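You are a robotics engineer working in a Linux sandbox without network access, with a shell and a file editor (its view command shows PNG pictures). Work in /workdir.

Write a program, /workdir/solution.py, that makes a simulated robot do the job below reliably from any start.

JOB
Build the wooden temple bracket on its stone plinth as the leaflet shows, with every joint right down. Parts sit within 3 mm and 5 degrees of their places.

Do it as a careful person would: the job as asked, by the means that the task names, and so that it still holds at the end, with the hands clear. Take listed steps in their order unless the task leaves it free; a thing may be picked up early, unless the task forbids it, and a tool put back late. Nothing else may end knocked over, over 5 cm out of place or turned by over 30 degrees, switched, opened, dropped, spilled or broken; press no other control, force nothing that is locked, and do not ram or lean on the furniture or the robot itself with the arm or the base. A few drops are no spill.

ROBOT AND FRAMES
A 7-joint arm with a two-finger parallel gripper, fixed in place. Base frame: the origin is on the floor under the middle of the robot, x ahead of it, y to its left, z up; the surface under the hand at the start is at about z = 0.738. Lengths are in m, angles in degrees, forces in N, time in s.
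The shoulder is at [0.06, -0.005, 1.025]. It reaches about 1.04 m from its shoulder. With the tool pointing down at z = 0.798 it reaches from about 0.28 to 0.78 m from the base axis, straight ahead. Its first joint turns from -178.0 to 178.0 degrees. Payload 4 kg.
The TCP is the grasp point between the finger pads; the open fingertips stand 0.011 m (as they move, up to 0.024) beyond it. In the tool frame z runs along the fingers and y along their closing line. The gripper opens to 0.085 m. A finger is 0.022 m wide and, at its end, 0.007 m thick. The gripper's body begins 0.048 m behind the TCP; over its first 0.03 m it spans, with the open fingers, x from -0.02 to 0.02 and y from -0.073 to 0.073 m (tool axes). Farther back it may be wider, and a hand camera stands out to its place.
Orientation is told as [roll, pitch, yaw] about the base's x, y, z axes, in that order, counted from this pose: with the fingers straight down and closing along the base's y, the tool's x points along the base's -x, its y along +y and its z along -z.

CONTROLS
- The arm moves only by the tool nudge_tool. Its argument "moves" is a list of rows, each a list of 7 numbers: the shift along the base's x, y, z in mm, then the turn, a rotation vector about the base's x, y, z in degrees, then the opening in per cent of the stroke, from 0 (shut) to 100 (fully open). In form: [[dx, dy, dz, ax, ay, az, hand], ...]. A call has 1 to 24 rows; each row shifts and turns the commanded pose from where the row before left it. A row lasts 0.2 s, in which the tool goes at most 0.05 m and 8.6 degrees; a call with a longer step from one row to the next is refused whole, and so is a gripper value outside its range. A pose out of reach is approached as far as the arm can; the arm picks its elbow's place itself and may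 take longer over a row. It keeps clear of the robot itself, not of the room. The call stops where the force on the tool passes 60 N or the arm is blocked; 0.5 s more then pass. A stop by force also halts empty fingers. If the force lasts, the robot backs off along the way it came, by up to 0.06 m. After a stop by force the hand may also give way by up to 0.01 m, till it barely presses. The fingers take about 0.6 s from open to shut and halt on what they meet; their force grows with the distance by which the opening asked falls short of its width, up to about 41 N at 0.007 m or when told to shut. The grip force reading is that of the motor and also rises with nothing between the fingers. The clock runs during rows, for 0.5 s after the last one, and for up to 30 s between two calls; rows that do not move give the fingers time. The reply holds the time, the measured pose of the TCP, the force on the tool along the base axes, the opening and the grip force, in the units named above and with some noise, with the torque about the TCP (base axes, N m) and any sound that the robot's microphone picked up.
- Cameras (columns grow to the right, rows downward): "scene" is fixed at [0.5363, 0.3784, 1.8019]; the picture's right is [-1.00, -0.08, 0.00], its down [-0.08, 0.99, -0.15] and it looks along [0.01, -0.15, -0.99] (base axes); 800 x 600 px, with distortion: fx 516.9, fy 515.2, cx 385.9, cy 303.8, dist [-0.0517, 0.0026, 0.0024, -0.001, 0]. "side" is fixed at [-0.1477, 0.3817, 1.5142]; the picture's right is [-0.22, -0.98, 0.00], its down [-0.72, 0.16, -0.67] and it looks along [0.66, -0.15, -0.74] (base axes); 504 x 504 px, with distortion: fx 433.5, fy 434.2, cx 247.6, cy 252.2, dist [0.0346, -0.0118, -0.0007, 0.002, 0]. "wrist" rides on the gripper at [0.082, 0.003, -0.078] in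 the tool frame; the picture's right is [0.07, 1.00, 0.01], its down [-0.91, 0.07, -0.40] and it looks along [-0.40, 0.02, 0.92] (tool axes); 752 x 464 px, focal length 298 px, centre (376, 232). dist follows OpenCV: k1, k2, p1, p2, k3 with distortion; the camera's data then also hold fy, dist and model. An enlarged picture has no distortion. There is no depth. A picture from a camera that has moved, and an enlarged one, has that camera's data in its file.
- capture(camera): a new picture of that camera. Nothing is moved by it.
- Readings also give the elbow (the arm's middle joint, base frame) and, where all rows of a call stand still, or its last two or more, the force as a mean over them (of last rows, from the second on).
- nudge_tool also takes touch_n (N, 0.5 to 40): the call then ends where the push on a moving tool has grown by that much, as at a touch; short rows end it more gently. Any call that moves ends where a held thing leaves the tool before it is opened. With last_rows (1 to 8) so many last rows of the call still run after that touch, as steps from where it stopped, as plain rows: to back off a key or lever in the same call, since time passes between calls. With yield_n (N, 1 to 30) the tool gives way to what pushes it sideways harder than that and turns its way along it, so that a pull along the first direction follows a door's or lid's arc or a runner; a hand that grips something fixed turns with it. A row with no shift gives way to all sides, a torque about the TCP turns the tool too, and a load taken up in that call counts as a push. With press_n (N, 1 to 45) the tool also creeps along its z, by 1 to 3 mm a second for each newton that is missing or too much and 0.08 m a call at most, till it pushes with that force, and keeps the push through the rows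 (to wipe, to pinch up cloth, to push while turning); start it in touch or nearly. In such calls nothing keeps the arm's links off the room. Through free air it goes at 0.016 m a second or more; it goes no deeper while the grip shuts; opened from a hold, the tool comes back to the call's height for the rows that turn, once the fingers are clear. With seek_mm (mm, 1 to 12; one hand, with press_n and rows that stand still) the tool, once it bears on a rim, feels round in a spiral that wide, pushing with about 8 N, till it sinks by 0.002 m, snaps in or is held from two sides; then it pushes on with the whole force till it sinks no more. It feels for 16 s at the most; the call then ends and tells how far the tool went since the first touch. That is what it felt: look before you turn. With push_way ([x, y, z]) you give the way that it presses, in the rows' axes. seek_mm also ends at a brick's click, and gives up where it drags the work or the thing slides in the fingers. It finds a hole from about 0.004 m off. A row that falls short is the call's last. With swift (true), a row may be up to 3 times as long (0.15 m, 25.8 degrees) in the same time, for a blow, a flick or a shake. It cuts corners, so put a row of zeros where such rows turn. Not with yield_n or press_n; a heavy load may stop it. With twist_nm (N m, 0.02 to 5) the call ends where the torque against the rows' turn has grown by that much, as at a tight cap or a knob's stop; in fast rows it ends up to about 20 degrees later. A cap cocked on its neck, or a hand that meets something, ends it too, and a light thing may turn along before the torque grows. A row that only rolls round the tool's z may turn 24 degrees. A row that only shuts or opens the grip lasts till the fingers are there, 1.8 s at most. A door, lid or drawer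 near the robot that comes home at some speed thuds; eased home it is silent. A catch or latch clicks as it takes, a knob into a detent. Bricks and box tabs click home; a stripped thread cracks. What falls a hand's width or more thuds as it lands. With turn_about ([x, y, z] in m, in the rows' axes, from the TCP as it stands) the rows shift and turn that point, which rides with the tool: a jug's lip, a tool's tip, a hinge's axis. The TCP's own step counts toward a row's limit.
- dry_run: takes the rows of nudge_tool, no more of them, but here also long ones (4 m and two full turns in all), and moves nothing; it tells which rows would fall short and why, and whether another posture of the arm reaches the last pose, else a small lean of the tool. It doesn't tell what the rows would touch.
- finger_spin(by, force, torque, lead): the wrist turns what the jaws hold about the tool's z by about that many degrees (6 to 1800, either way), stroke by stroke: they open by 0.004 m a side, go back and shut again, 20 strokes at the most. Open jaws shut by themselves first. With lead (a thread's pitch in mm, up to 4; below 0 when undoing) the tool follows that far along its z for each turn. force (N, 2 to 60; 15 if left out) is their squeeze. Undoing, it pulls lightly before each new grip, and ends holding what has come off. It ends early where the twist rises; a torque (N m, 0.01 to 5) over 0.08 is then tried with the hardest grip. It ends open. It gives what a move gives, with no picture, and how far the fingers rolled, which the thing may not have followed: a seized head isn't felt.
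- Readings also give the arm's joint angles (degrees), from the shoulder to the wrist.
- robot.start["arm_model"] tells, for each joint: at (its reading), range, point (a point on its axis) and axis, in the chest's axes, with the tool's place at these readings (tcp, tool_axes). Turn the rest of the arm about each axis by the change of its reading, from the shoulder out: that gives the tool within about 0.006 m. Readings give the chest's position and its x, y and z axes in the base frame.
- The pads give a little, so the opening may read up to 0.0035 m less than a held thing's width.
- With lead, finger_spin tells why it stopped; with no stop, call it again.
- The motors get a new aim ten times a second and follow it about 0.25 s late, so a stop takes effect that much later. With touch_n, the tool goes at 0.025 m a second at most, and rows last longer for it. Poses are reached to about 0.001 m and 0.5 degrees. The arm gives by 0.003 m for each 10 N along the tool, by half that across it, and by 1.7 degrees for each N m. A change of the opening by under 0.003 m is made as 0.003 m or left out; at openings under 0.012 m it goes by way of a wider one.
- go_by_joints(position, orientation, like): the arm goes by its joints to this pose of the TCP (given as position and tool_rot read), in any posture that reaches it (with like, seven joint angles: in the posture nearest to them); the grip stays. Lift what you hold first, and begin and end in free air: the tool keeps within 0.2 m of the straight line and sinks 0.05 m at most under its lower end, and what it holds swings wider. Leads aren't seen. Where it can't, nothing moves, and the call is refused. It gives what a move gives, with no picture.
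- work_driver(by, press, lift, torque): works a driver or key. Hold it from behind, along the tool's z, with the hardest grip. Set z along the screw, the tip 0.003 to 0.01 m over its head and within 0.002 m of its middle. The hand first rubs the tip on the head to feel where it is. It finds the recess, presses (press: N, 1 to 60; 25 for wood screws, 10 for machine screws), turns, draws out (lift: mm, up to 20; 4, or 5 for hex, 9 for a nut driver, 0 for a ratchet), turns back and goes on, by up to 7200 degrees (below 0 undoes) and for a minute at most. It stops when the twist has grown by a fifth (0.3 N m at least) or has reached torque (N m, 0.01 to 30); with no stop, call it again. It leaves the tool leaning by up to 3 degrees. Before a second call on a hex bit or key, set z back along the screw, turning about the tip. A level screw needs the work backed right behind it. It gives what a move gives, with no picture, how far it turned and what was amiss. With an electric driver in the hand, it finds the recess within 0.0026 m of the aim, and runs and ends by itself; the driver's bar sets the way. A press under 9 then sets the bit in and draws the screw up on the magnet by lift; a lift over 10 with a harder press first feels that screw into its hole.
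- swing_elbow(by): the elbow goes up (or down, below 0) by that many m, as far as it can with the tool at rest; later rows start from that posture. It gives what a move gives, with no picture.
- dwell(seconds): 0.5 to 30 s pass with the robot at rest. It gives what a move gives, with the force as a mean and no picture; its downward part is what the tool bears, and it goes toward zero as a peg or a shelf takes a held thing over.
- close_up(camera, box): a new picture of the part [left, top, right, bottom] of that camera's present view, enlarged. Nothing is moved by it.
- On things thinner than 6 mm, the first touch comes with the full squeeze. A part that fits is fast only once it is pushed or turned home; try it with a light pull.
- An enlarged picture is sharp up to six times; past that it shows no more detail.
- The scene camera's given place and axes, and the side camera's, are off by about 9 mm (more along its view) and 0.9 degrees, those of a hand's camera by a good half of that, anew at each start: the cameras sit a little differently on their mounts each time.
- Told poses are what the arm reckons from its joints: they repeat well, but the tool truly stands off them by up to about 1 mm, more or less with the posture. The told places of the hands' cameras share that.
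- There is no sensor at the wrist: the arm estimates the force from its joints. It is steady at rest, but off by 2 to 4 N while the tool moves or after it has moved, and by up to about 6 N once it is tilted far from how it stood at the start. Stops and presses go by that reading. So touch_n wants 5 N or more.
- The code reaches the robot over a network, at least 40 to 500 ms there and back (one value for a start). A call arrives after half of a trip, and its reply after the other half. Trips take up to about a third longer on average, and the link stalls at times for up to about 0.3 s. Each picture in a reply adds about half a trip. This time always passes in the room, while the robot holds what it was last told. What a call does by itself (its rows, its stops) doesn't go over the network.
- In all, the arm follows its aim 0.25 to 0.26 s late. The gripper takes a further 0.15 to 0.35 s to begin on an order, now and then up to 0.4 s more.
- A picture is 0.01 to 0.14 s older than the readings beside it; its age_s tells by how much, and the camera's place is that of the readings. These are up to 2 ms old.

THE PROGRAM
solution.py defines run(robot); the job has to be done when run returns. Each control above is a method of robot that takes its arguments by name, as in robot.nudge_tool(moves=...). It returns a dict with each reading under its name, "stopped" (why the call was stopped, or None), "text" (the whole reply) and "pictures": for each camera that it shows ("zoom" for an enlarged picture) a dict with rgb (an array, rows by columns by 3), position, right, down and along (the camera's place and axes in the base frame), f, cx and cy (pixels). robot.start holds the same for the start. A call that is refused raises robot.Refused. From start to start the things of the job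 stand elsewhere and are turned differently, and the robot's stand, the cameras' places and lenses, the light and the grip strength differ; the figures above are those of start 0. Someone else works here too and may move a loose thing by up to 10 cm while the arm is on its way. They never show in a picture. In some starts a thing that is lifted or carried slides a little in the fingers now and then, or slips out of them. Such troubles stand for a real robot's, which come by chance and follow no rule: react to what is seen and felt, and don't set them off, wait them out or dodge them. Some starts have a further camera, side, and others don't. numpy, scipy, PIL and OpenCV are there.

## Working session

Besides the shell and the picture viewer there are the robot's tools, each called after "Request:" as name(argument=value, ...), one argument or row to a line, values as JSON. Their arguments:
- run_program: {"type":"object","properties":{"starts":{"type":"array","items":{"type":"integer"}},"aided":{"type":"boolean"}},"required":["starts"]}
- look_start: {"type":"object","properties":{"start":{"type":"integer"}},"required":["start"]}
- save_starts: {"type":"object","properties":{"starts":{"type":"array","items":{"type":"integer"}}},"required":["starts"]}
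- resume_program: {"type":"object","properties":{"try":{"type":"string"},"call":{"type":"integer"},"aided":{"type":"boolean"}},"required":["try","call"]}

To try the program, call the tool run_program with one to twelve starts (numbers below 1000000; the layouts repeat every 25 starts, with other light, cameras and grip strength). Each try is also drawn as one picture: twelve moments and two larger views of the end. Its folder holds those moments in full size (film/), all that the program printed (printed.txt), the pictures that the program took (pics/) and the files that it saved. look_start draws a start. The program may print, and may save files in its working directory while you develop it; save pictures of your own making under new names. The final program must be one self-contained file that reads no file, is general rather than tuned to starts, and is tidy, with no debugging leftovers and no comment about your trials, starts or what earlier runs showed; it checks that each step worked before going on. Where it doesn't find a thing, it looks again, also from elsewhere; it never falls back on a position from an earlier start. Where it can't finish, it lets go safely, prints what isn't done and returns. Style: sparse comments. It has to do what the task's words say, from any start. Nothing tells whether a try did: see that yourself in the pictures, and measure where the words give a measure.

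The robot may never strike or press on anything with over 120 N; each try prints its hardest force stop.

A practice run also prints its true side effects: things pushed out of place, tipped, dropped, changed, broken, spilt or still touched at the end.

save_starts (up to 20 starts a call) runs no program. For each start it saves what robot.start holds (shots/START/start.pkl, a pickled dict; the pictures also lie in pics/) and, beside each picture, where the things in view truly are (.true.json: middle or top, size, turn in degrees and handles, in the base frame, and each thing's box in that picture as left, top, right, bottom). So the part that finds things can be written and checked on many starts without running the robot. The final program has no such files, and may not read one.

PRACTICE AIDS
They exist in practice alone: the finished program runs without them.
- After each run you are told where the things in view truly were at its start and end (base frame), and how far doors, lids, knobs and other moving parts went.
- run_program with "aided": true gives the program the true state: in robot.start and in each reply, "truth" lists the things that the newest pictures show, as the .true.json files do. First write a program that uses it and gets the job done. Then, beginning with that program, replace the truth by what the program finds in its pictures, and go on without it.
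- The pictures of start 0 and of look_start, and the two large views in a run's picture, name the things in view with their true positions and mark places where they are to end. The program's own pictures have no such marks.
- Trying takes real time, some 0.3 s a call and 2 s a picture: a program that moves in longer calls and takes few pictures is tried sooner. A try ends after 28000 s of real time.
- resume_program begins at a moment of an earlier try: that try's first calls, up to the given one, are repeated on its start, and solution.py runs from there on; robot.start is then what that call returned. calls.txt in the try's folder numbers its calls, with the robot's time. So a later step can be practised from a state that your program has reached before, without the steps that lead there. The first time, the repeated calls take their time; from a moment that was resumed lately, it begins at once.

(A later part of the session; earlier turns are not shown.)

Request:
run_program(
  starts=[25,27,28,30,31,32,34,36,37,38,41,47],
)

```text
start 25: the program ran to its end; ended at 1390 s after 716 calls; force stops 0; side effects: none; picture: runs/026_start25/film.png
truly, at the start (base frame, m): stone plinth middle [0.566, 0.321, 0.762], turned 59.0 degrees; round column middle [0.723, 0.187, 0.768], turned 159.0 degrees; large cross block middle [0.667, 0.106, 0.753], turned 108.0 degrees; short blue arm middle [0.286, 0.387, 0.753], turned 133.0 degrees; short green arm middle [0.442, 0.225, 0.753], turned 170.0 degrees; grooved block middle [0.76, -0.074, 0.748], turned -116.0 degrees; grooved block middle [0.893, 0.253, 0.748], turned -167.0 degrees; grooved block middle [0.534, 0.147, 0.748], turned 135.0 degrees; grooved block middle [0.643, 0.008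, 0.748], turned -23.0 degrees; small cross block middle [0.599, 0.155, 0.748], turned -57.0 degrees; long blue arm middle [0.29, 0.572, 0.753], turned -122.0 degrees; long green arm middle [0.417, 0.468, 0.753], turned 47.0 degrees; grooved block middle [0.75, 0.141, 0.748], turned 61.0 degrees; grooved block middle [0.756, 0.035, 0.748], turned -84.0 degrees; grooved block middle [0.875, 0.128, 0.748], turned -107.0 degrees; grooved block middle [0.716, 0.249, 0.748], turned 153.0 degrees
truly, at the end (base frame, m): stone plinth middle [0.566, 0.321, 0.762], turned 59.0 degrees; round column middle [0.566, 0.321, 0.801], turned -121.0 degrees; large cross block middle [0.565, 0.321, 0.836], turned 60.0 degrees; short blue arm middle [0.565, 0.321, 0.853], turned -120.0 degrees; short green arm middle [0.565, 0.321, 0.853], turned 150.0 degrees; grooved block middle [0.634, 0.281, 0.906], turned -121.0 degrees; grooved block middle [0.606, 0.389, 0.907], turned 149.0 degrees; grooved block middle [0.544, 0.285, 0.872], turned 59.0 degrees; grooved block middle [0.601, 0.3, 0.872], turned -30.0 degrees; small cross block middle [0.565, 0.321, 0.872], turned -30.0 degrees; long blue arm middle [0.565, 0.321, 0.888], turned -121.0 degrees; long green arm middle [0.565, 0.32, 0.888], turned -30.0 degrees; grooved block middle [0.529, 0.342, 0.872], turned -30.0 degrees; grooved block middle [0.525, 0.252, 0.907], turned -31.0 degrees; grooved block middle [0.508, 0.387, 0.748], turned -135.0 degrees; grooved block middle [0.587, 0.357, 0.872], turned -121.0 degrees
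Not done: blue beam (step 11), green beam (step 12), green beam (step 12). The last trouble: no blue beam can be got at.
261  the long green arm can't be seated as it is held
401  the tower is not as it was
416  unseat blue beam 0.18
649  no blue beam can be got at
671  no blue beam can be got at
692  no blue beam can be got at
716 END 3

start 27: the program ran to its end; ended at 1126 s after 619 calls; force stops 0; side effects: none; picture: runs/026_start27/film.png
truly, at the start (base frame, m): stone plinth middle [0.512, 0.416, 0.757], turned -89.0 degrees; round column middle [0.622, 0.288, 0.764], turned -147.0 degrees; large cross block middle [0.447, 0.215, 0.748], turned 112.0 degrees; short blue arm middle [0.368, 0.294, 0.748], turned -49.0 degrees; short green arm middle [0.172, 0.475, 0.748], turned 0.0 degrees; grooved block middle [0.263, 0.393, 0.743], turned 48.0 degrees; grooved block middle [0.798, 0.152, 0.743], turned -163.0 degrees; grooved block middle [0.697, 0.384, 0.743], turned -60.0 degrees; grooved block middle [0.692, 0.322, 0.743], turned 93.0 degrees; small cross block middle [0.652, 0.201, 0.743], turned 117.0 degrees; long blue arm middle [0.372, 0.529, 0.748], turned -131.0 degrees; long green arm middle [0.356, 0.61, 0.748], turned 53.0 degrees; grooved block middle [0.696, 0.063, 0.743], turned -175.0 degrees; grooved block middle [0.742, 0.109, 0.743], turned 93.0 degrees; grooved block middle [0.524, 0.158, 0.743], turned -176.0 degrees; grooved block middle [0.633, 0.353, 0.743], turned -97.0 degrees
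truly, at the end (base frame, m): stone plinth middle [0.512, 0.416, 0.757], turned -89.0 degrees; round column middle [0.513, 0.417, 0.797], turned 91.0 degrees; large cross block middle [0.513, 0.417, 0.832], turned 1.0 degrees; short blue arm middle [0.513, 0.417, 0.849], turned 91.0 degrees; short green arm middle [0.513, 0.417, 0.849], turned 1.0 degrees; grooved block middle [0.471, 0.416, 0.868], turned -180.0 degrees; grooved block middle [0.592, 0.418, 0.903], turned -89.0 degrees; grooved block middle [0.512, 0.459, 0.868], turned -89.0 degrees; grooved block middle [0.555, 0.417, 0.868], turned 0.0 degrees; small cross block middle [0.513, 0.417, 0.868], turned 1.0 degrees; long blue arm middle [0.512, 0.417, 0.884], turned -89.0 degrees; long green arm middle [0.512, 0.417, 0.884], turned 1.0 degrees; grooved block middle [0.432, 0.415, 0.903], turned 91.0 degrees; grooved block middle [0.511, 0.497, 0.903], turned -179.0 degrees; grooved block middle [0.514, 0.337, 0.903], turned -179.0 degrees; grooved block middle [0.513, 0.375, 0.868], turned -89.0 degrees
464  the hand was stopped on its way
551  the hand was stopped on its way
619 END 0

start 28: the program ran to its end; ended at 704 s after 423 calls; force stops 0; side effects: none; picture: runs/026_start28/film.png
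truly, at the start (base frame, m): stone plinth middle [0.56, 0.227, 0.773], turned -49.0 degrees; round column middle [0.637, 0.137, 0.781], turned 164.0 degrees; large cross block middle [0.824, 0.167, 0.763], turned -7.0 degrees; short blue arm middle [0.308, 0.316, 0.763], turned -38.0 degrees; short green arm middle [0.463, 0.11, 0.763], turned 120.0 degrees; grooved block middle [0.707, -0.034, 0.758], turned -171.0 degrees; grooved block middle [0.785, -0.033, 0.758], turned 46.0 degrees; grooved block middle [0.832, -0.061, 0.758], turned 39.0 degrees; grooved block middle [0.679, 0.377, 0.758], turned 77.0 degrees; small cross block middle [0.804, 0.084, 0.758], turned 10.0 degrees; long blue arm middle [0.563, 0.365, 0.763], turned 35.0 degrees; long green arm middle [0.529, 0.438, 0.763], turned -127.0 degrees; grooved block middle [0.681, 0.184, 0.758], turned 64.0 degrees; grooved block middle [0.708, 0.323, 0.758], turned 102.0 degrees; grooved block middle [0.629, -0.063, 0.758], turned 120.0 degrees; grooved block middle [0.578, 0.012, 0.758], turned -157.0 degrees
truly, at the end (base frame, m): stone plinth middle [0.56, 0.227, 0.773], turned -49.0 degrees; round column middle [0.56, 0.228, 0.817], turned 131.0 degrees; large cross block middle [0.56, 0.228, 0.856], turned 42.0 degrees; short blue arm middle [0.56, 0.228, 0.876], turned 131.0 degrees; short green arm middle [0.56, 0.228, 0.876], turned -138.0 degrees; grooved block middle [0.501, 0.294, 0.935], turned -139.0 degrees; grooved block middle [0.626, 0.287, 0.935], turned 131.0 degrees; grooved block middle [0.493, 0.169, 0.935], turned -48.0 degrees; grooved block middle [0.595, 0.259, 0.896], turned 41.0 degrees; small cross block middle [0.56, 0.228, 0.896], turned 41.0 degrees; long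 blue arm middle [0.56, 0.228, 0.914], turned -49.0 degrees; long green arm middle [0.56, 0.228, 0.914], turned 41.0 degrees; grooved block middle [0.59, 0.193, 0.896], turned 131.0 degrees; grooved block middle [0.529, 0.263, 0.896], turned -49.0 degrees; grooved block middle [0.618, 0.161, 0.935], turned -139.0 degrees; grooved block middle [0.525, 0.197, 0.896], turned 42.0 degrees
423 END 0

start 30: the program ran to its end; ended at 1293 s after 605 calls; force stops 0; side effects: none; picture: runs/026_start30/film.png
truly, at the start (base frame, m): stone plinth middle [0.558, 0.377, 0.775], turned -14.0 degrees; round column middle [0.614, 0.115, 0.783], turned 0.0 degrees; large cross block middle [0.718, 0.352, 0.766], turned 37.0 degrees; short blue arm middle [0.352, 0.319, 0.766], turned 140.0 degrees; short green arm middle [0.169, 0.378, 0.766], turned 150.0 degrees; grooved block middle [0.398, 0.229, 0.76], turned 123.0 degrees; grooved block middle [0.693, 0.124, 0.76], turned -49.0 degrees; grooved block middle [0.679, 0.057, 0.76], turned -47.0 degrees; grooved block middle [0.526, 0.083, 0.76], turned 26.0 degrees; small cross block middle [0.547, 0.198, 0.76], turned 80.0 degrees; long blue arm middle [0.336, 0.515, 0.766], turned 57.0 degrees; long green arm middle [0.23, 0.566, 0.766], turned 45.0 degrees; grooved block middle [0.752, 0.212, 0.76], turned 114.0 degrees; grooved block middle [0.474, 0.218, 0.76], turned -78.0 degrees; grooved block middle [0.791, 0.101, 0.76], turned 28.0 degrees; grooved block middle [0.651, 0.278, 0.76], turned -63.0 degrees
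truly, at the end (base frame, m): stone plinth middle [0.558, 0.377, 0.775], turned -14.0 degrees; round column middle [0.558, 0.377, 0.82], turned -14.0 degrees; large cross block middle [0.558, 0.377, 0.859], turned 76.0 degrees; short blue arm middle [0.558, 0.377, 0.878], turned -14.0 degrees; short green arm middle [0.558, 0.376, 0.878], turned -104.0 degrees; grooved block middle [0.569, 0.421, 0.899], turned -104.0 degrees; grooved block middle [0.644, 0.355, 0.938], turned -104.0 degrees; grooved block middle [0.579, 0.462, 0.938], turned 166.0 degrees; grooved block middle [0.471, 0.397, 0.938], turned -104.0 degrees; small cross block middle [0.558, 0.376, 0.899], turned -14.0 degrees; long blue arm middle [0.557, 0.376, 0.917], turned -14.0 degrees; long green arm middle [0.558, 0.376, 0.917], turned -104.0 degrees; grooved block middle [0.546, 0.332, 0.899], turned 76.0 degrees; grooved block middle [0.512, 0.388, 0.899], turned -14.0 degrees; grooved block middle [0.536, 0.289, 0.938], turned -14.0 degrees; grooved block middle [0.603, 0.365, 0.899], turned 166.0 degrees
393  the hand was stopped on its way
534  the hand was stopped on its way
605 END 0

start 31: the program ran to its end; ended at 814 s after 463 calls; force stops 0; side effects: none; picture: runs/026_start31/film.png
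truly, at the start (base frame, m): stone plinth middle [0.645, 0.318, 0.765], turned -50.0 degrees; round column middle [0.468, 0.193, 0.772], turned -144.0 degrees; large cross block middle [0.56, 0.212, 0.756], turned 75.0 degrees; short blue arm middle [0.323, 0.258, 0.756], turned -33.0 degrees; short green arm middle [0.208, 0.377, 0.756], turned -42.0 degrees; grooved block middle [0.444, 0.312, 0.751], turned 179.0 degrees; grooved block middle [0.732, -0.039, 0.751], turned -3.0 degrees; grooved block middle [0.686, 0.063, 0.751], turned -21.0 degrees; grooved block middle [0.542, 0.082, 0.751], turned 153.0 degrees; small cross block middle [0.496, 0.128, 0.751], turned -71.0 degrees; long blue arm middle [0.386, 0.573, 0.756], turned -140.0 degrees; long green arm middle [0.355, 0.319, 0.756], turned -39.0 degrees; grooved block middle [0.776, -0.065, 0.751], turned -122.0 degrees; grooved block middle [0.728, 0.149, 0.751], turned 133.0 degrees; grooved block middle [0.733, -0.116, 0.751], turned 62.0 degrees; grooved block middle [0.895, 0.238, 0.751], turned 101.0 degrees
truly, at the end (base frame, m): stone plinth middle [0.645, 0.318, 0.765], turned -50.0 degrees; round column middle [0.645, 0.318, 0.805], turned 130.0 degrees; large cross block middle [0.645, 0.318, 0.841], turned -50.0 degrees; short blue arm middle [0.645, 0.317, 0.859], turned -50.0 degrees; short green arm middle [0.644, 0.317, 0.859], turned 40.0 degrees; grooved block middle [0.617, 0.35, 0.877], turned -50.0 degrees; grooved block middle [0.592, 0.378, 0.913], turned 41.0 degrees; grooved block middle [0.612, 0.29, 0.877], turned 40.0 degrees; grooved block middle [0.677, 0.345, 0.877], turned -140.0 degrees; small cross block middle [0.644, 0.317, 0.877], turned -140.0 degrees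; long blue arm middle [0.645, 0.317, 0.894], turned 130.0 degrees; long green arm middle [0.644, 0.317, 0.894], turned 40.0 degrees; grooved block middle [0.706, 0.37, 0.913], turned -49.0 degrees; grooved block middle [0.672, 0.285, 0.877], turned 130.0 degrees; grooved block middle [0.583, 0.264, 0.913], turned 131.0 degrees; grooved block middle [0.697, 0.255, 0.913], turned 41.0 degrees
243  retry long green arm
371  the blue beam is not where it was
463 END 0

start 32: the program ran to its end; ended at 1049 s after 564 calls; force stops 0; side effects: none; picture: runs/026_start32/film.png
truly, at the start (base frame, m): stone plinth middle [0.622, 0.314, 0.755], turned -18.0 degrees; round column middle [0.503, 0.174, 0.761], turned 168.0 degrees; large cross block middle [0.788, 0.16, 0.746], turned 114.0 degrees; short blue arm middle [0.351, 0.244, 0.746], turned -49.0 degrees; short green arm middle [0.253, 0.373, 0.746], turned -73.0 degrees; grooved block middle [0.845, 0.269, 0.741], turned 14.0 degrees; grooved block middle [0.793, -0.038, 0.741], turned 157.0 degrees; grooved block middle [0.866, 0.088, 0.741], turned 80.0 degrees; grooved block middle [0.601, 0.054, 0.741], turned -131.0 degrees; small cross block middle [0.505, 0.291, 0.741], turned -64.0 degrees; long blue arm middle [0.343, 0.546, 0.746], turned -137.0 degrees; long green arm middle [0.299, 0.562, 0.746], turned 38.0 degrees; grooved block middle [0.646, 0.124, 0.741], turned -69.0 degrees; grooved block middle [0.735, 0.251, 0.741], turned 22.0 degrees; grooved block middle [0.66, 0.015, 0.741], turned -42.0 degrees; grooved block middle [0.648, 0.185, 0.741], turned -173.0 degrees
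truly, at the end (base frame, m): stone plinth middle [0.622, 0.314, 0.755], turned -18.0 degrees; round column middle [0.622, 0.315, 0.794], turned 72.0 degrees; large cross block middle [0.622, 0.315, 0.828], turned 162.0 degrees; short blue arm middle [0.622, 0.315, 0.845], turned -18.0 degrees; short green arm middle [0.622, 0.315, 0.845], turned 72.0 degrees; grooved block middle [0.609, 0.277, 0.862], turned 72.0 degrees; grooved block middle [0.597, 0.242, 0.896], turned 162.0 degrees; grooved block middle [0.646, 0.389, 0.896], turned 161.0 degrees; grooved block middle [0.695, 0.291, 0.897], turned 71.0 degrees; small cross block middle [0.622, 0.315, 0.862], turned -108.0 degrees; long blue arm middle [0.621, 0.315, 0.879], turned 161.0 degrees; long green arm middle [0.621, 0.315, 0.879], turned -108.0 degrees; grooved block middle [0.584, 0.328, 0.862], turned -18.0 degrees; grooved block middle [0.634, 0.354, 0.862], turned 72.0 degrees; grooved block middle [0.453, 0.31, 0.741], turned -118.0 degrees; grooved block middle [0.661, 0.302, 0.862], turned -18.0 degrees
147  the grooved block is not where it was
412  unseat green beam 0.94
412  unseat blue beam 0.93
439  the fingers missed the blue beam
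554  the green beam does not sit right
564 END 0

start 34: the program ran to its end; ended at 830 s after 470 calls; force stops 0; side effects: none; picture: runs/026_start34/film.png
truly, at the start (base frame, m): stone plinth middle [0.432, 0.208, 0.762], turned 169.0 degrees; round column middle [0.767, 0.255, 0.77], turned 49.0 degrees; large cross block middle [0.633, 0.004, 0.753], turned -114.0 degrees; short blue arm middle [0.533, 0.409, 0.753], turned 69.0 degrees; short green arm middle [0.21, 0.322, 0.753], turned 122.0 degrees; grooved block middle [0.299, 0.176, 0.747], turned -28.0 degrees; grooved block middle [0.535, 0.036, 0.747], turned 55.0 degrees; grooved block middle [0.63, -0.087, 0.747], turned 138.0 degrees; grooved block middle [0.606, 0.238, 0.747], turned 71.0 degrees; small cross block middle [0.466, 0.02, 0.747], turned 154.0 degrees; long blue arm middle [0.382, 0.414, 0.753], turned 44.0 degrees; long green arm middle [0.336, 0.305, 0.753], turned 43.0 degrees; grooved block middle [0.562, 0.321, 0.747], turned -52.0 degrees; grooved block middle [0.735, -0.002, 0.747], turned 107.0 degrees; grooved block middle [0.739, 0.154, 0.747], turned -129.0 degrees; grooved block middle [0.589, 0.159, 0.747], turned 56.0 degrees
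truly, at the end (base frame, m): stone plinth middle [0.432, 0.208, 0.762], turned 169.0 degrees; round column middle [0.432, 0.207, 0.807], turned 80.0 degrees; large cross block middle [0.432, 0.207, 0.846], turned 80.0 degrees; short blue arm middle [0.431, 0.207, 0.865], turned -11.0 degrees; short green arm middle [0.431, 0.207, 0.865], turned -101.0 degrees; grooved block middle [0.386, 0.216, 0.886], turned -11.0 degrees; grooved block middle [0.345, 0.224, 0.925], turned -101.0 degrees; grooved block middle [0.416, 0.12, 0.925], turned -11.0 degrees; grooved block middle [0.44, 0.253, 0.886], turned -101.0 degrees; small cross block middle [0.432, 0.207, 0.886], turned -11.0 degrees; long blue arm middle [0.432, 0.208, 0.904], turned -11.0 degrees; long green arm middle [0.432, 0.208, 0.904], turned 80.0 degrees; grooved block middle [0.423, 0.162, 0.886], turned 79.0 degrees; grooved block middle [0.448, 0.295, 0.925], turned 169.0 degrees; grooved block middle [0.519, 0.191, 0.925], turned -101.0 degrees; grooved block middle [0.477, 0.199, 0.886], turned 169.0 degrees
470 END 0

start 36: the program ran to its end; ended at 1693 s after 747 calls; force stops 0; side effects: none; picture: runs/026_start36/film.png
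truly, at the start (base frame, m): stone plinth middle [0.605, 0.214, 0.765], turned -29.0 degrees; round column middle [0.696, -0.146, 0.772], turned 66.0 degrees; large cross block middle [0.517, 0.121, 0.756], turned 80.0 degrees; short blue arm middle [0.263, 0.557, 0.756], turned -134.0 degrees; short green arm middle [0.16, 0.39, 0.756], turned 131.0 degrees; grooved block middle [0.796, 0.036, 0.751], turned -118.0 degrees; grooved block middle [0.31, 0.254, 0.751], turned -73.0 degrees; grooved block middle [0.714, -0.013, 0.751], turned -42.0 degrees; grooved block middle [0.578, 0.064, 0.751], turned -115.0 degrees; small cross block middle [0.663, 0.024, 0.751], turned -103.0 degrees; long blue arm middle [0.53, 0.308, 0.756], turned 57.0 degrees; long green arm middle [0.409, 0.417, 0.756], turned 50.0 degrees; grooved block middle [0.791, -0.032, 0.751], turned -10.0 degrees; grooved block middle [0.473, 0.011, 0.751], turned -99.0 degrees; grooved block middle [0.63, -0.052, 0.751], turned -103.0 degrees; grooved block middle [0.412, 0.073, 0.751], turned 4.0 degrees
truly, at the end (base frame, m): stone plinth middle [0.605, 0.214, 0.765], turned -29.0 degrees; round column middle [0.605, 0.215, 0.806], turned -119.0 degrees; large cross block middle [0.605, 0.215, 0.842], turned -29.0 degrees; short blue arm middle [0.606, 0.215, 0.86], turned -29.0 degrees; short green arm middle [0.605, 0.215, 0.86], turned -118.0 degrees; grooved block middle [0.677, 0.176, 0.914], turned -119.0 degrees; grooved block middle [0.644, 0.288, 0.914], turned 151.0 degrees; grooved block middle [0.585, 0.177, 0.879], turned 62.0 degrees; grooved block middle [0.643, 0.195, 0.879], turned -28.0 degrees; small cross block middle [0.605, 0.215, 0.879], turned 151.0 degrees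; long blue arm middle [0.605, 0.216, 0.895], turned 152.0 degrees; long green arm middle [0.605, 0.216, 0.895], turned 62.0 degrees; grooved block middle [0.566, 0.143, 0.915], turned -29.0 degrees; grooved block middle [0.625, 0.253, 0.879], turned 62.0 degrees; grooved block middle [0.533, 0.255, 0.914], turned -119.0 degrees; grooved block middle [0.568, 0.236, 0.879], turned 152.0 degrees
Not done: blue beam (step 11), green beam (step 12), green beam (step 12). The last trouble: no blue beam can be got at.
 70  the tower is not as it was
 91  the column is not where it was
443  no blue beam can be got at
681  no blue beam can be got at
702  no blue beam can be got at
723  no blue beam can be got at
747 END 3

start 37: the program ran to its end; ended at 818 s after 453 calls; force stops 0; side effects: none; picture: runs/026_start37/film.png
truly, at the start (base frame, m): stone plinth middle [0.569, 0.363, 0.769], turned 151.0 degrees; round column middle [0.639, 0.474, 0.776], turned -14.0 degrees; large cross block middle [0.766, 0.369, 0.759], turned -136.0 degrees; short blue arm middle [0.142, 0.564, 0.759], turned -62.0 degrees; short green arm middle [0.247, 0.437, 0.759], turned 114.0 degrees; grooved block middle [0.502, 0.205, 0.754], turned 150.0 degrees; grooved block middle [0.618, 0.149, 0.754], turned 18.0 degrees; grooved block middle [0.645, 0.233, 0.754], turned 71.0 degrees; grooved block middle [0.727, 0.237, 0.754], turned -7.0 degrees; small cross block middle [0.451, 0.405, 0.754], turned 34.0 degrees; long blue arm middle [0.225, 0.562, 0.759], turned -51.0 degrees; long green arm middle [0.411, 0.494, 0.759], turned 45.0 degrees; grooved block middle [0.566, 0.12, 0.754], turned -39.0 degrees; grooved block middle [0.492, 0.496,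 0.754], turned -4.0 degrees; grooved block middle [0.815, 0.285, 0.754], turned 141.0 degrees; grooved block middle [0.645, 0.03, 0.754], turned -93.0 degrees
truly, at the end (base frame, m): stone plinth middle [0.569, 0.363, 0.769], turned 151.0 degrees; round column middle [0.569, 0.362, 0.812], turned -28.0 degrees; large cross block middle [0.569, 0.362, 0.85], turned 152.0 degrees; short blue arm middle [0.569, 0.363, 0.869], turned -28.0 degrees; short green arm middle [0.57, 0.363, 0.869], turned -118.0 degrees; grooved block middle [0.548, 0.323, 0.889], turned -118.0 degrees; grooved block middle [0.494, 0.403, 0.927], turned 62.0 degrees; grooved block middle [0.529, 0.384, 0.889], turned 152.0 degrees; grooved block middle [0.591, 0.403, 0.889], turned 62.0 degrees; small cross block middle [0.57, 0.363, 0.889], turned 152.0 degrees; long blue arm middle [0.57, 0.363, 0.907], turned 152.0 degrees; long green arm middle [0.57, 0.363, 0.907], turned -118.0 degrees; grooved block middle [0.646, 0.322, 0.927], turned 62.0 degrees; grooved block middle [0.609, 0.342, 0.889], turned 152.0 degrees; grooved block middle [0.529, 0.287, 0.927], turned 152.0 degrees; grooved block middle [0.611, 0.439, 0.927], turned -29.0 degrees
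 85  the large cross block is not where it was
453 END 0

start 38: the program ran to its end; ended at 1786 s after 775 calls; force stops 0; side effects: none; picture: runs/026_start38/film.png
truly, at the start (base frame, m): stone plinth middle [0.553, 0.311, 0.76], turned 58.0 degrees; round column middle [0.774, -0.076, 0.768], turned -35.0 degrees; large cross block middle [0.569, 0.134, 0.751], turned -165.0 degrees; short blue arm middle [0.351, 0.294, 0.751], turned 126.0 degrees; short green arm middle [0.252, 0.442, 0.751], turned -176.0 degrees; grooved block middle [0.565, 0.025, 0.746], turned 86.0 degrees; grooved block middle [0.488, 0.15, 0.746], turned 66.0 degrees; grooved block middle [0.741, 0.002, 0.746], turned -65.0 degrees; grooved block middle [0.636, 0.205, 0.746], turned 179.0 degrees; small cross block middle [0.665, -0.042, 0.746], turned 163.0 degrees; long blue arm middle [0.478, 0.469, 0.751], turned -146.0 degrees; long green arm middle [0.438, 0.516, 0.751], turned 48.0 degrees; grooved block middle [0.905, 0.164, 0.746], turned 16.0 degrees; grooved block middle [0.673, 0.067, 0.746], turned 164.0 degrees; grooved block middle [0.732, 0.169, 0.746], turned -130.0 degrees; grooved block middle [0.823, 0.118, 0.746], turned 8.0 degrees
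truly, at the end (base frame, m): stone plinth middle [0.553, 0.311, 0.76], turned 58.0 degrees; round column middle [0.551, 0.312, 0.804], turned 58.0 degrees; large cross block middle [0.548, 0.314, 0.845], turned 148.0 degrees; short blue arm middle [0.544, 0.315, 0.863], turned -122.0 degrees; short green arm middle [0.544, 0.316, 0.863], turned -32.0 degrees; grooved block middle [0.58, 0.395, 0.92], turned 148.0 degrees; grooved block middle [0.517, 0.279, 0.883], turned -122.0 degrees; grooved block middle [0.443, 0.287, 0.746], turned 12.0 degrees; grooved block middle [0.565, 0.356, 0.883], turned 58.0 degrees; small cross block middle [0.54, 0.318, 0.883], turned 58.0 degrees; long blue arm middle [0.537, 0.319, 0.9], turned -122.0 degrees; long green arm middle [0.537, 0.32, 0.9], turned -32.0 degrees; grooved block middle [0.605, 0.276, 0.937], turned 58.0 degrees; grooved block middle [0.578, 0.294, 0.892], turned 148.0 degrees; grooved block middle [0.503, 0.341, 0.873], turned 148.0 degrees; grooved block middle [0.489, 0.248, 0.92], turned -31.0 degrees
Not done: blue beam (step 11), blue beam (step 11), green beam (step 12), green beam (step 12). The last trouble: the tower is not as it was.
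428  the blue beam does not sit right
436  unseat blue beam 0.94
481  retry blue beam
719  the tower is not as it was
742  the tower is not as it was
765  the tower is not as it was
775 END 4

start 41: the program ran to its end; ended at 2916 s after 1107 calls; force stops 0; side effects: none; picture: runs/026_start41/film.png
truly, at the start (base frame, m): stone plinth middle [0.609, 0.301, 0.762], turned -48.0 degrees; round column middle [0.868, -0.045, 0.769], turned 31.0 degrees; large cross block middle [0.672, 0.129, 0.752], turned -66.0 degrees; short blue arm middle [0.246, 0.302, 0.752], turned -64.0 degrees; short green arm middle [0.345, 0.182, 0.752], turned 151.0 degrees; grooved block middle [0.513, 0.12, 0.747], turned 169.0 degrees; grooved block middle [0.598, 0.083, 0.747], turned 38.0 degrees; grooved block middle [0.767, -0.053, 0.747], turned 91.0 degrees; grooved block middle [0.668, 0.031, 0.747], turned 128.0 degrees; small cross block middle [0.535, 0.168, 0.747], turned 82.0 degrees; long blue arm middle [0.283, 0.435, 0.752], turned -146.0 degrees; long green arm middle [0.441, 0.362, 0.752], turned 43.0 degrees; grooved block middle [0.683, -0.095, 0.747], turned 62.0 degrees; grooved block middle [0.439, 0.113, 0.747], turned -98.0 degrees; grooved block middle [0.732, 0.205, 0.747], turned -80.0 degrees; grooved block middle [0.757, 0.131, 0.747], turned 23.0 degrees
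truly, at the end (base frame, m): stone plinth middle [0.609, 0.301, 0.762], turned -48.0 degrees; round column middle [0.61, 0.302, 0.805], turned 132.0 degrees; large cross block middle [0.598, 0.357, 0.802], turned 170.0 degrees; short blue arm middle [0.606, 0.375, 0.807], turned 137.0 degrees; short green arm middle [0.606, 0.375, 0.807], turned 169.0 degrees; grooved block middle [0.592, 0.415, 0.778], turned -32.0 degrees; grooved block middle [0.649, 0.387, 0.785], turned 166.0 degrees; grooved block middle [0.707, 0.415, 0.754], turned 131.0 degrees; grooved block middle [0.59, 0.475, 0.759], turned 168.0 degrees; small cross block middle [0.614, 0.394, 0.812], turned -15.0 degrees; long blue arm middle [0.622, 0.412, 0.817], turned -46.0 degrees; long green arm middle [0.622, 0.412, 0.817], turned -14.0 degrees; grooved block middle [0.563, 0.52, 0.747], turned -131.0 degrees; grooved block middle [0.625, 0.46, 0.747], turned -101.0 degrees; grooved block middle [0.636, 0.372, 0.846], turned 137.0 degrees; grooved block middle [0.579, 0.402, 0.838], turned -22.0 degrees
254  the long green arm is not where it was
430  unseat green beam 0.94
430  unseat blue beam 0.93
623  unseat blue beam 0.25
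804  no blue beam can be got at
994  no blue beam can be got at
TIME CAP

start 47: the program ran to its end; ended at 1120 s after 617 calls; force stops 0; side effects: none; picture: runs/026_start47/film.png
truly, at the start (base frame, m): stone plinth middle [0.405, 0.269, 0.77], turned -96.0 degrees; round column middle [0.478, 0.108, 0.777], turned -68.0 degrees; large cross block middle [0.661, 0.262, 0.762], turned -62.0 degrees; short blue arm middle [0.145, 0.459, 0.762], turned -33.0 degrees; short green arm middle [0.234, 0.357, 0.762], turned -96.0 degrees; grooved block middle [0.567, 0.302, 0.757], turned 150.0 degrees; grooved block middle [0.773, 0.242, 0.757], turned -32.0 degrees; grooved block middle [0.669, 0.133, 0.757], turned 171.0 degrees; grooved block middle [0.48, 0.437, 0.757], turned -80.0 degrees; small cross block middle [0.622, 0.186, 0.757], turned 7.0 degrees; long blue arm middle [0.405, 0.496, 0.762], turned 61.0 degrees; long green arm middle [0.236, 0.614, 0.762], turned -140.0 degrees; grooved block middle [0.74, 0.142, 0.757], turned 119.0 degrees; grooved block middle [0.611, 0.058, 0.757], turned 148.0 degrees; grooved block middle [0.54, 0.12, 0.757], turned -120.0 degrees; grooved block middle [0.576, 0.0, 0.757], turned 29.0 degrees
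truly, at the end (base frame, m): stone plinth middle [0.405, 0.269, 0.77], turned -96.0 degrees; round column middle [0.405, 0.27, 0.81], turned 175.0 degrees; large cross block middle [0.405, 0.269, 0.845], turned 174.0 degrees; short blue arm middle [0.406, 0.269, 0.862], turned 84.0 degrees; short green arm middle [0.406, 0.269, 0.862], turned -6.0 degrees; grooved block middle [0.402, 0.228, 0.88], turned -96.0 degrees; grooved block middle [0.326, 0.277, 0.915], turned 85.0 degrees; grooved block middle [0.398, 0.191, 0.915], turned -6.0 degrees; grooved block middle [0.41, 0.311, 0.88], turned 84.0 degrees; small cross block middle [0.406, 0.27, 0.88], turned -96.0 degrees; long blue arm middle [0.406, 0.269, 0.897], turned 84.0 degrees; long green arm middle [0.405, 0.269, 0.897], turned -6.0 degrees; grooved block middle [0.484, 0.262, 0.915], turned 84.0 degrees; grooved block middle [0.364, 0.274, 0.88], turned 174.0 degrees; grooved block middle [0.447, 0.265, 0.88], turned -6.0 degrees; grooved block middle [0.413, 0.349, 0.915], turned -6.0 degrees
121  retry short green arm
338  the hand was stopped on its way
361  the fingers missed the blue beam
383  the fingers missed the blue beam
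549  the green beam is not where it was
617 END 0
```

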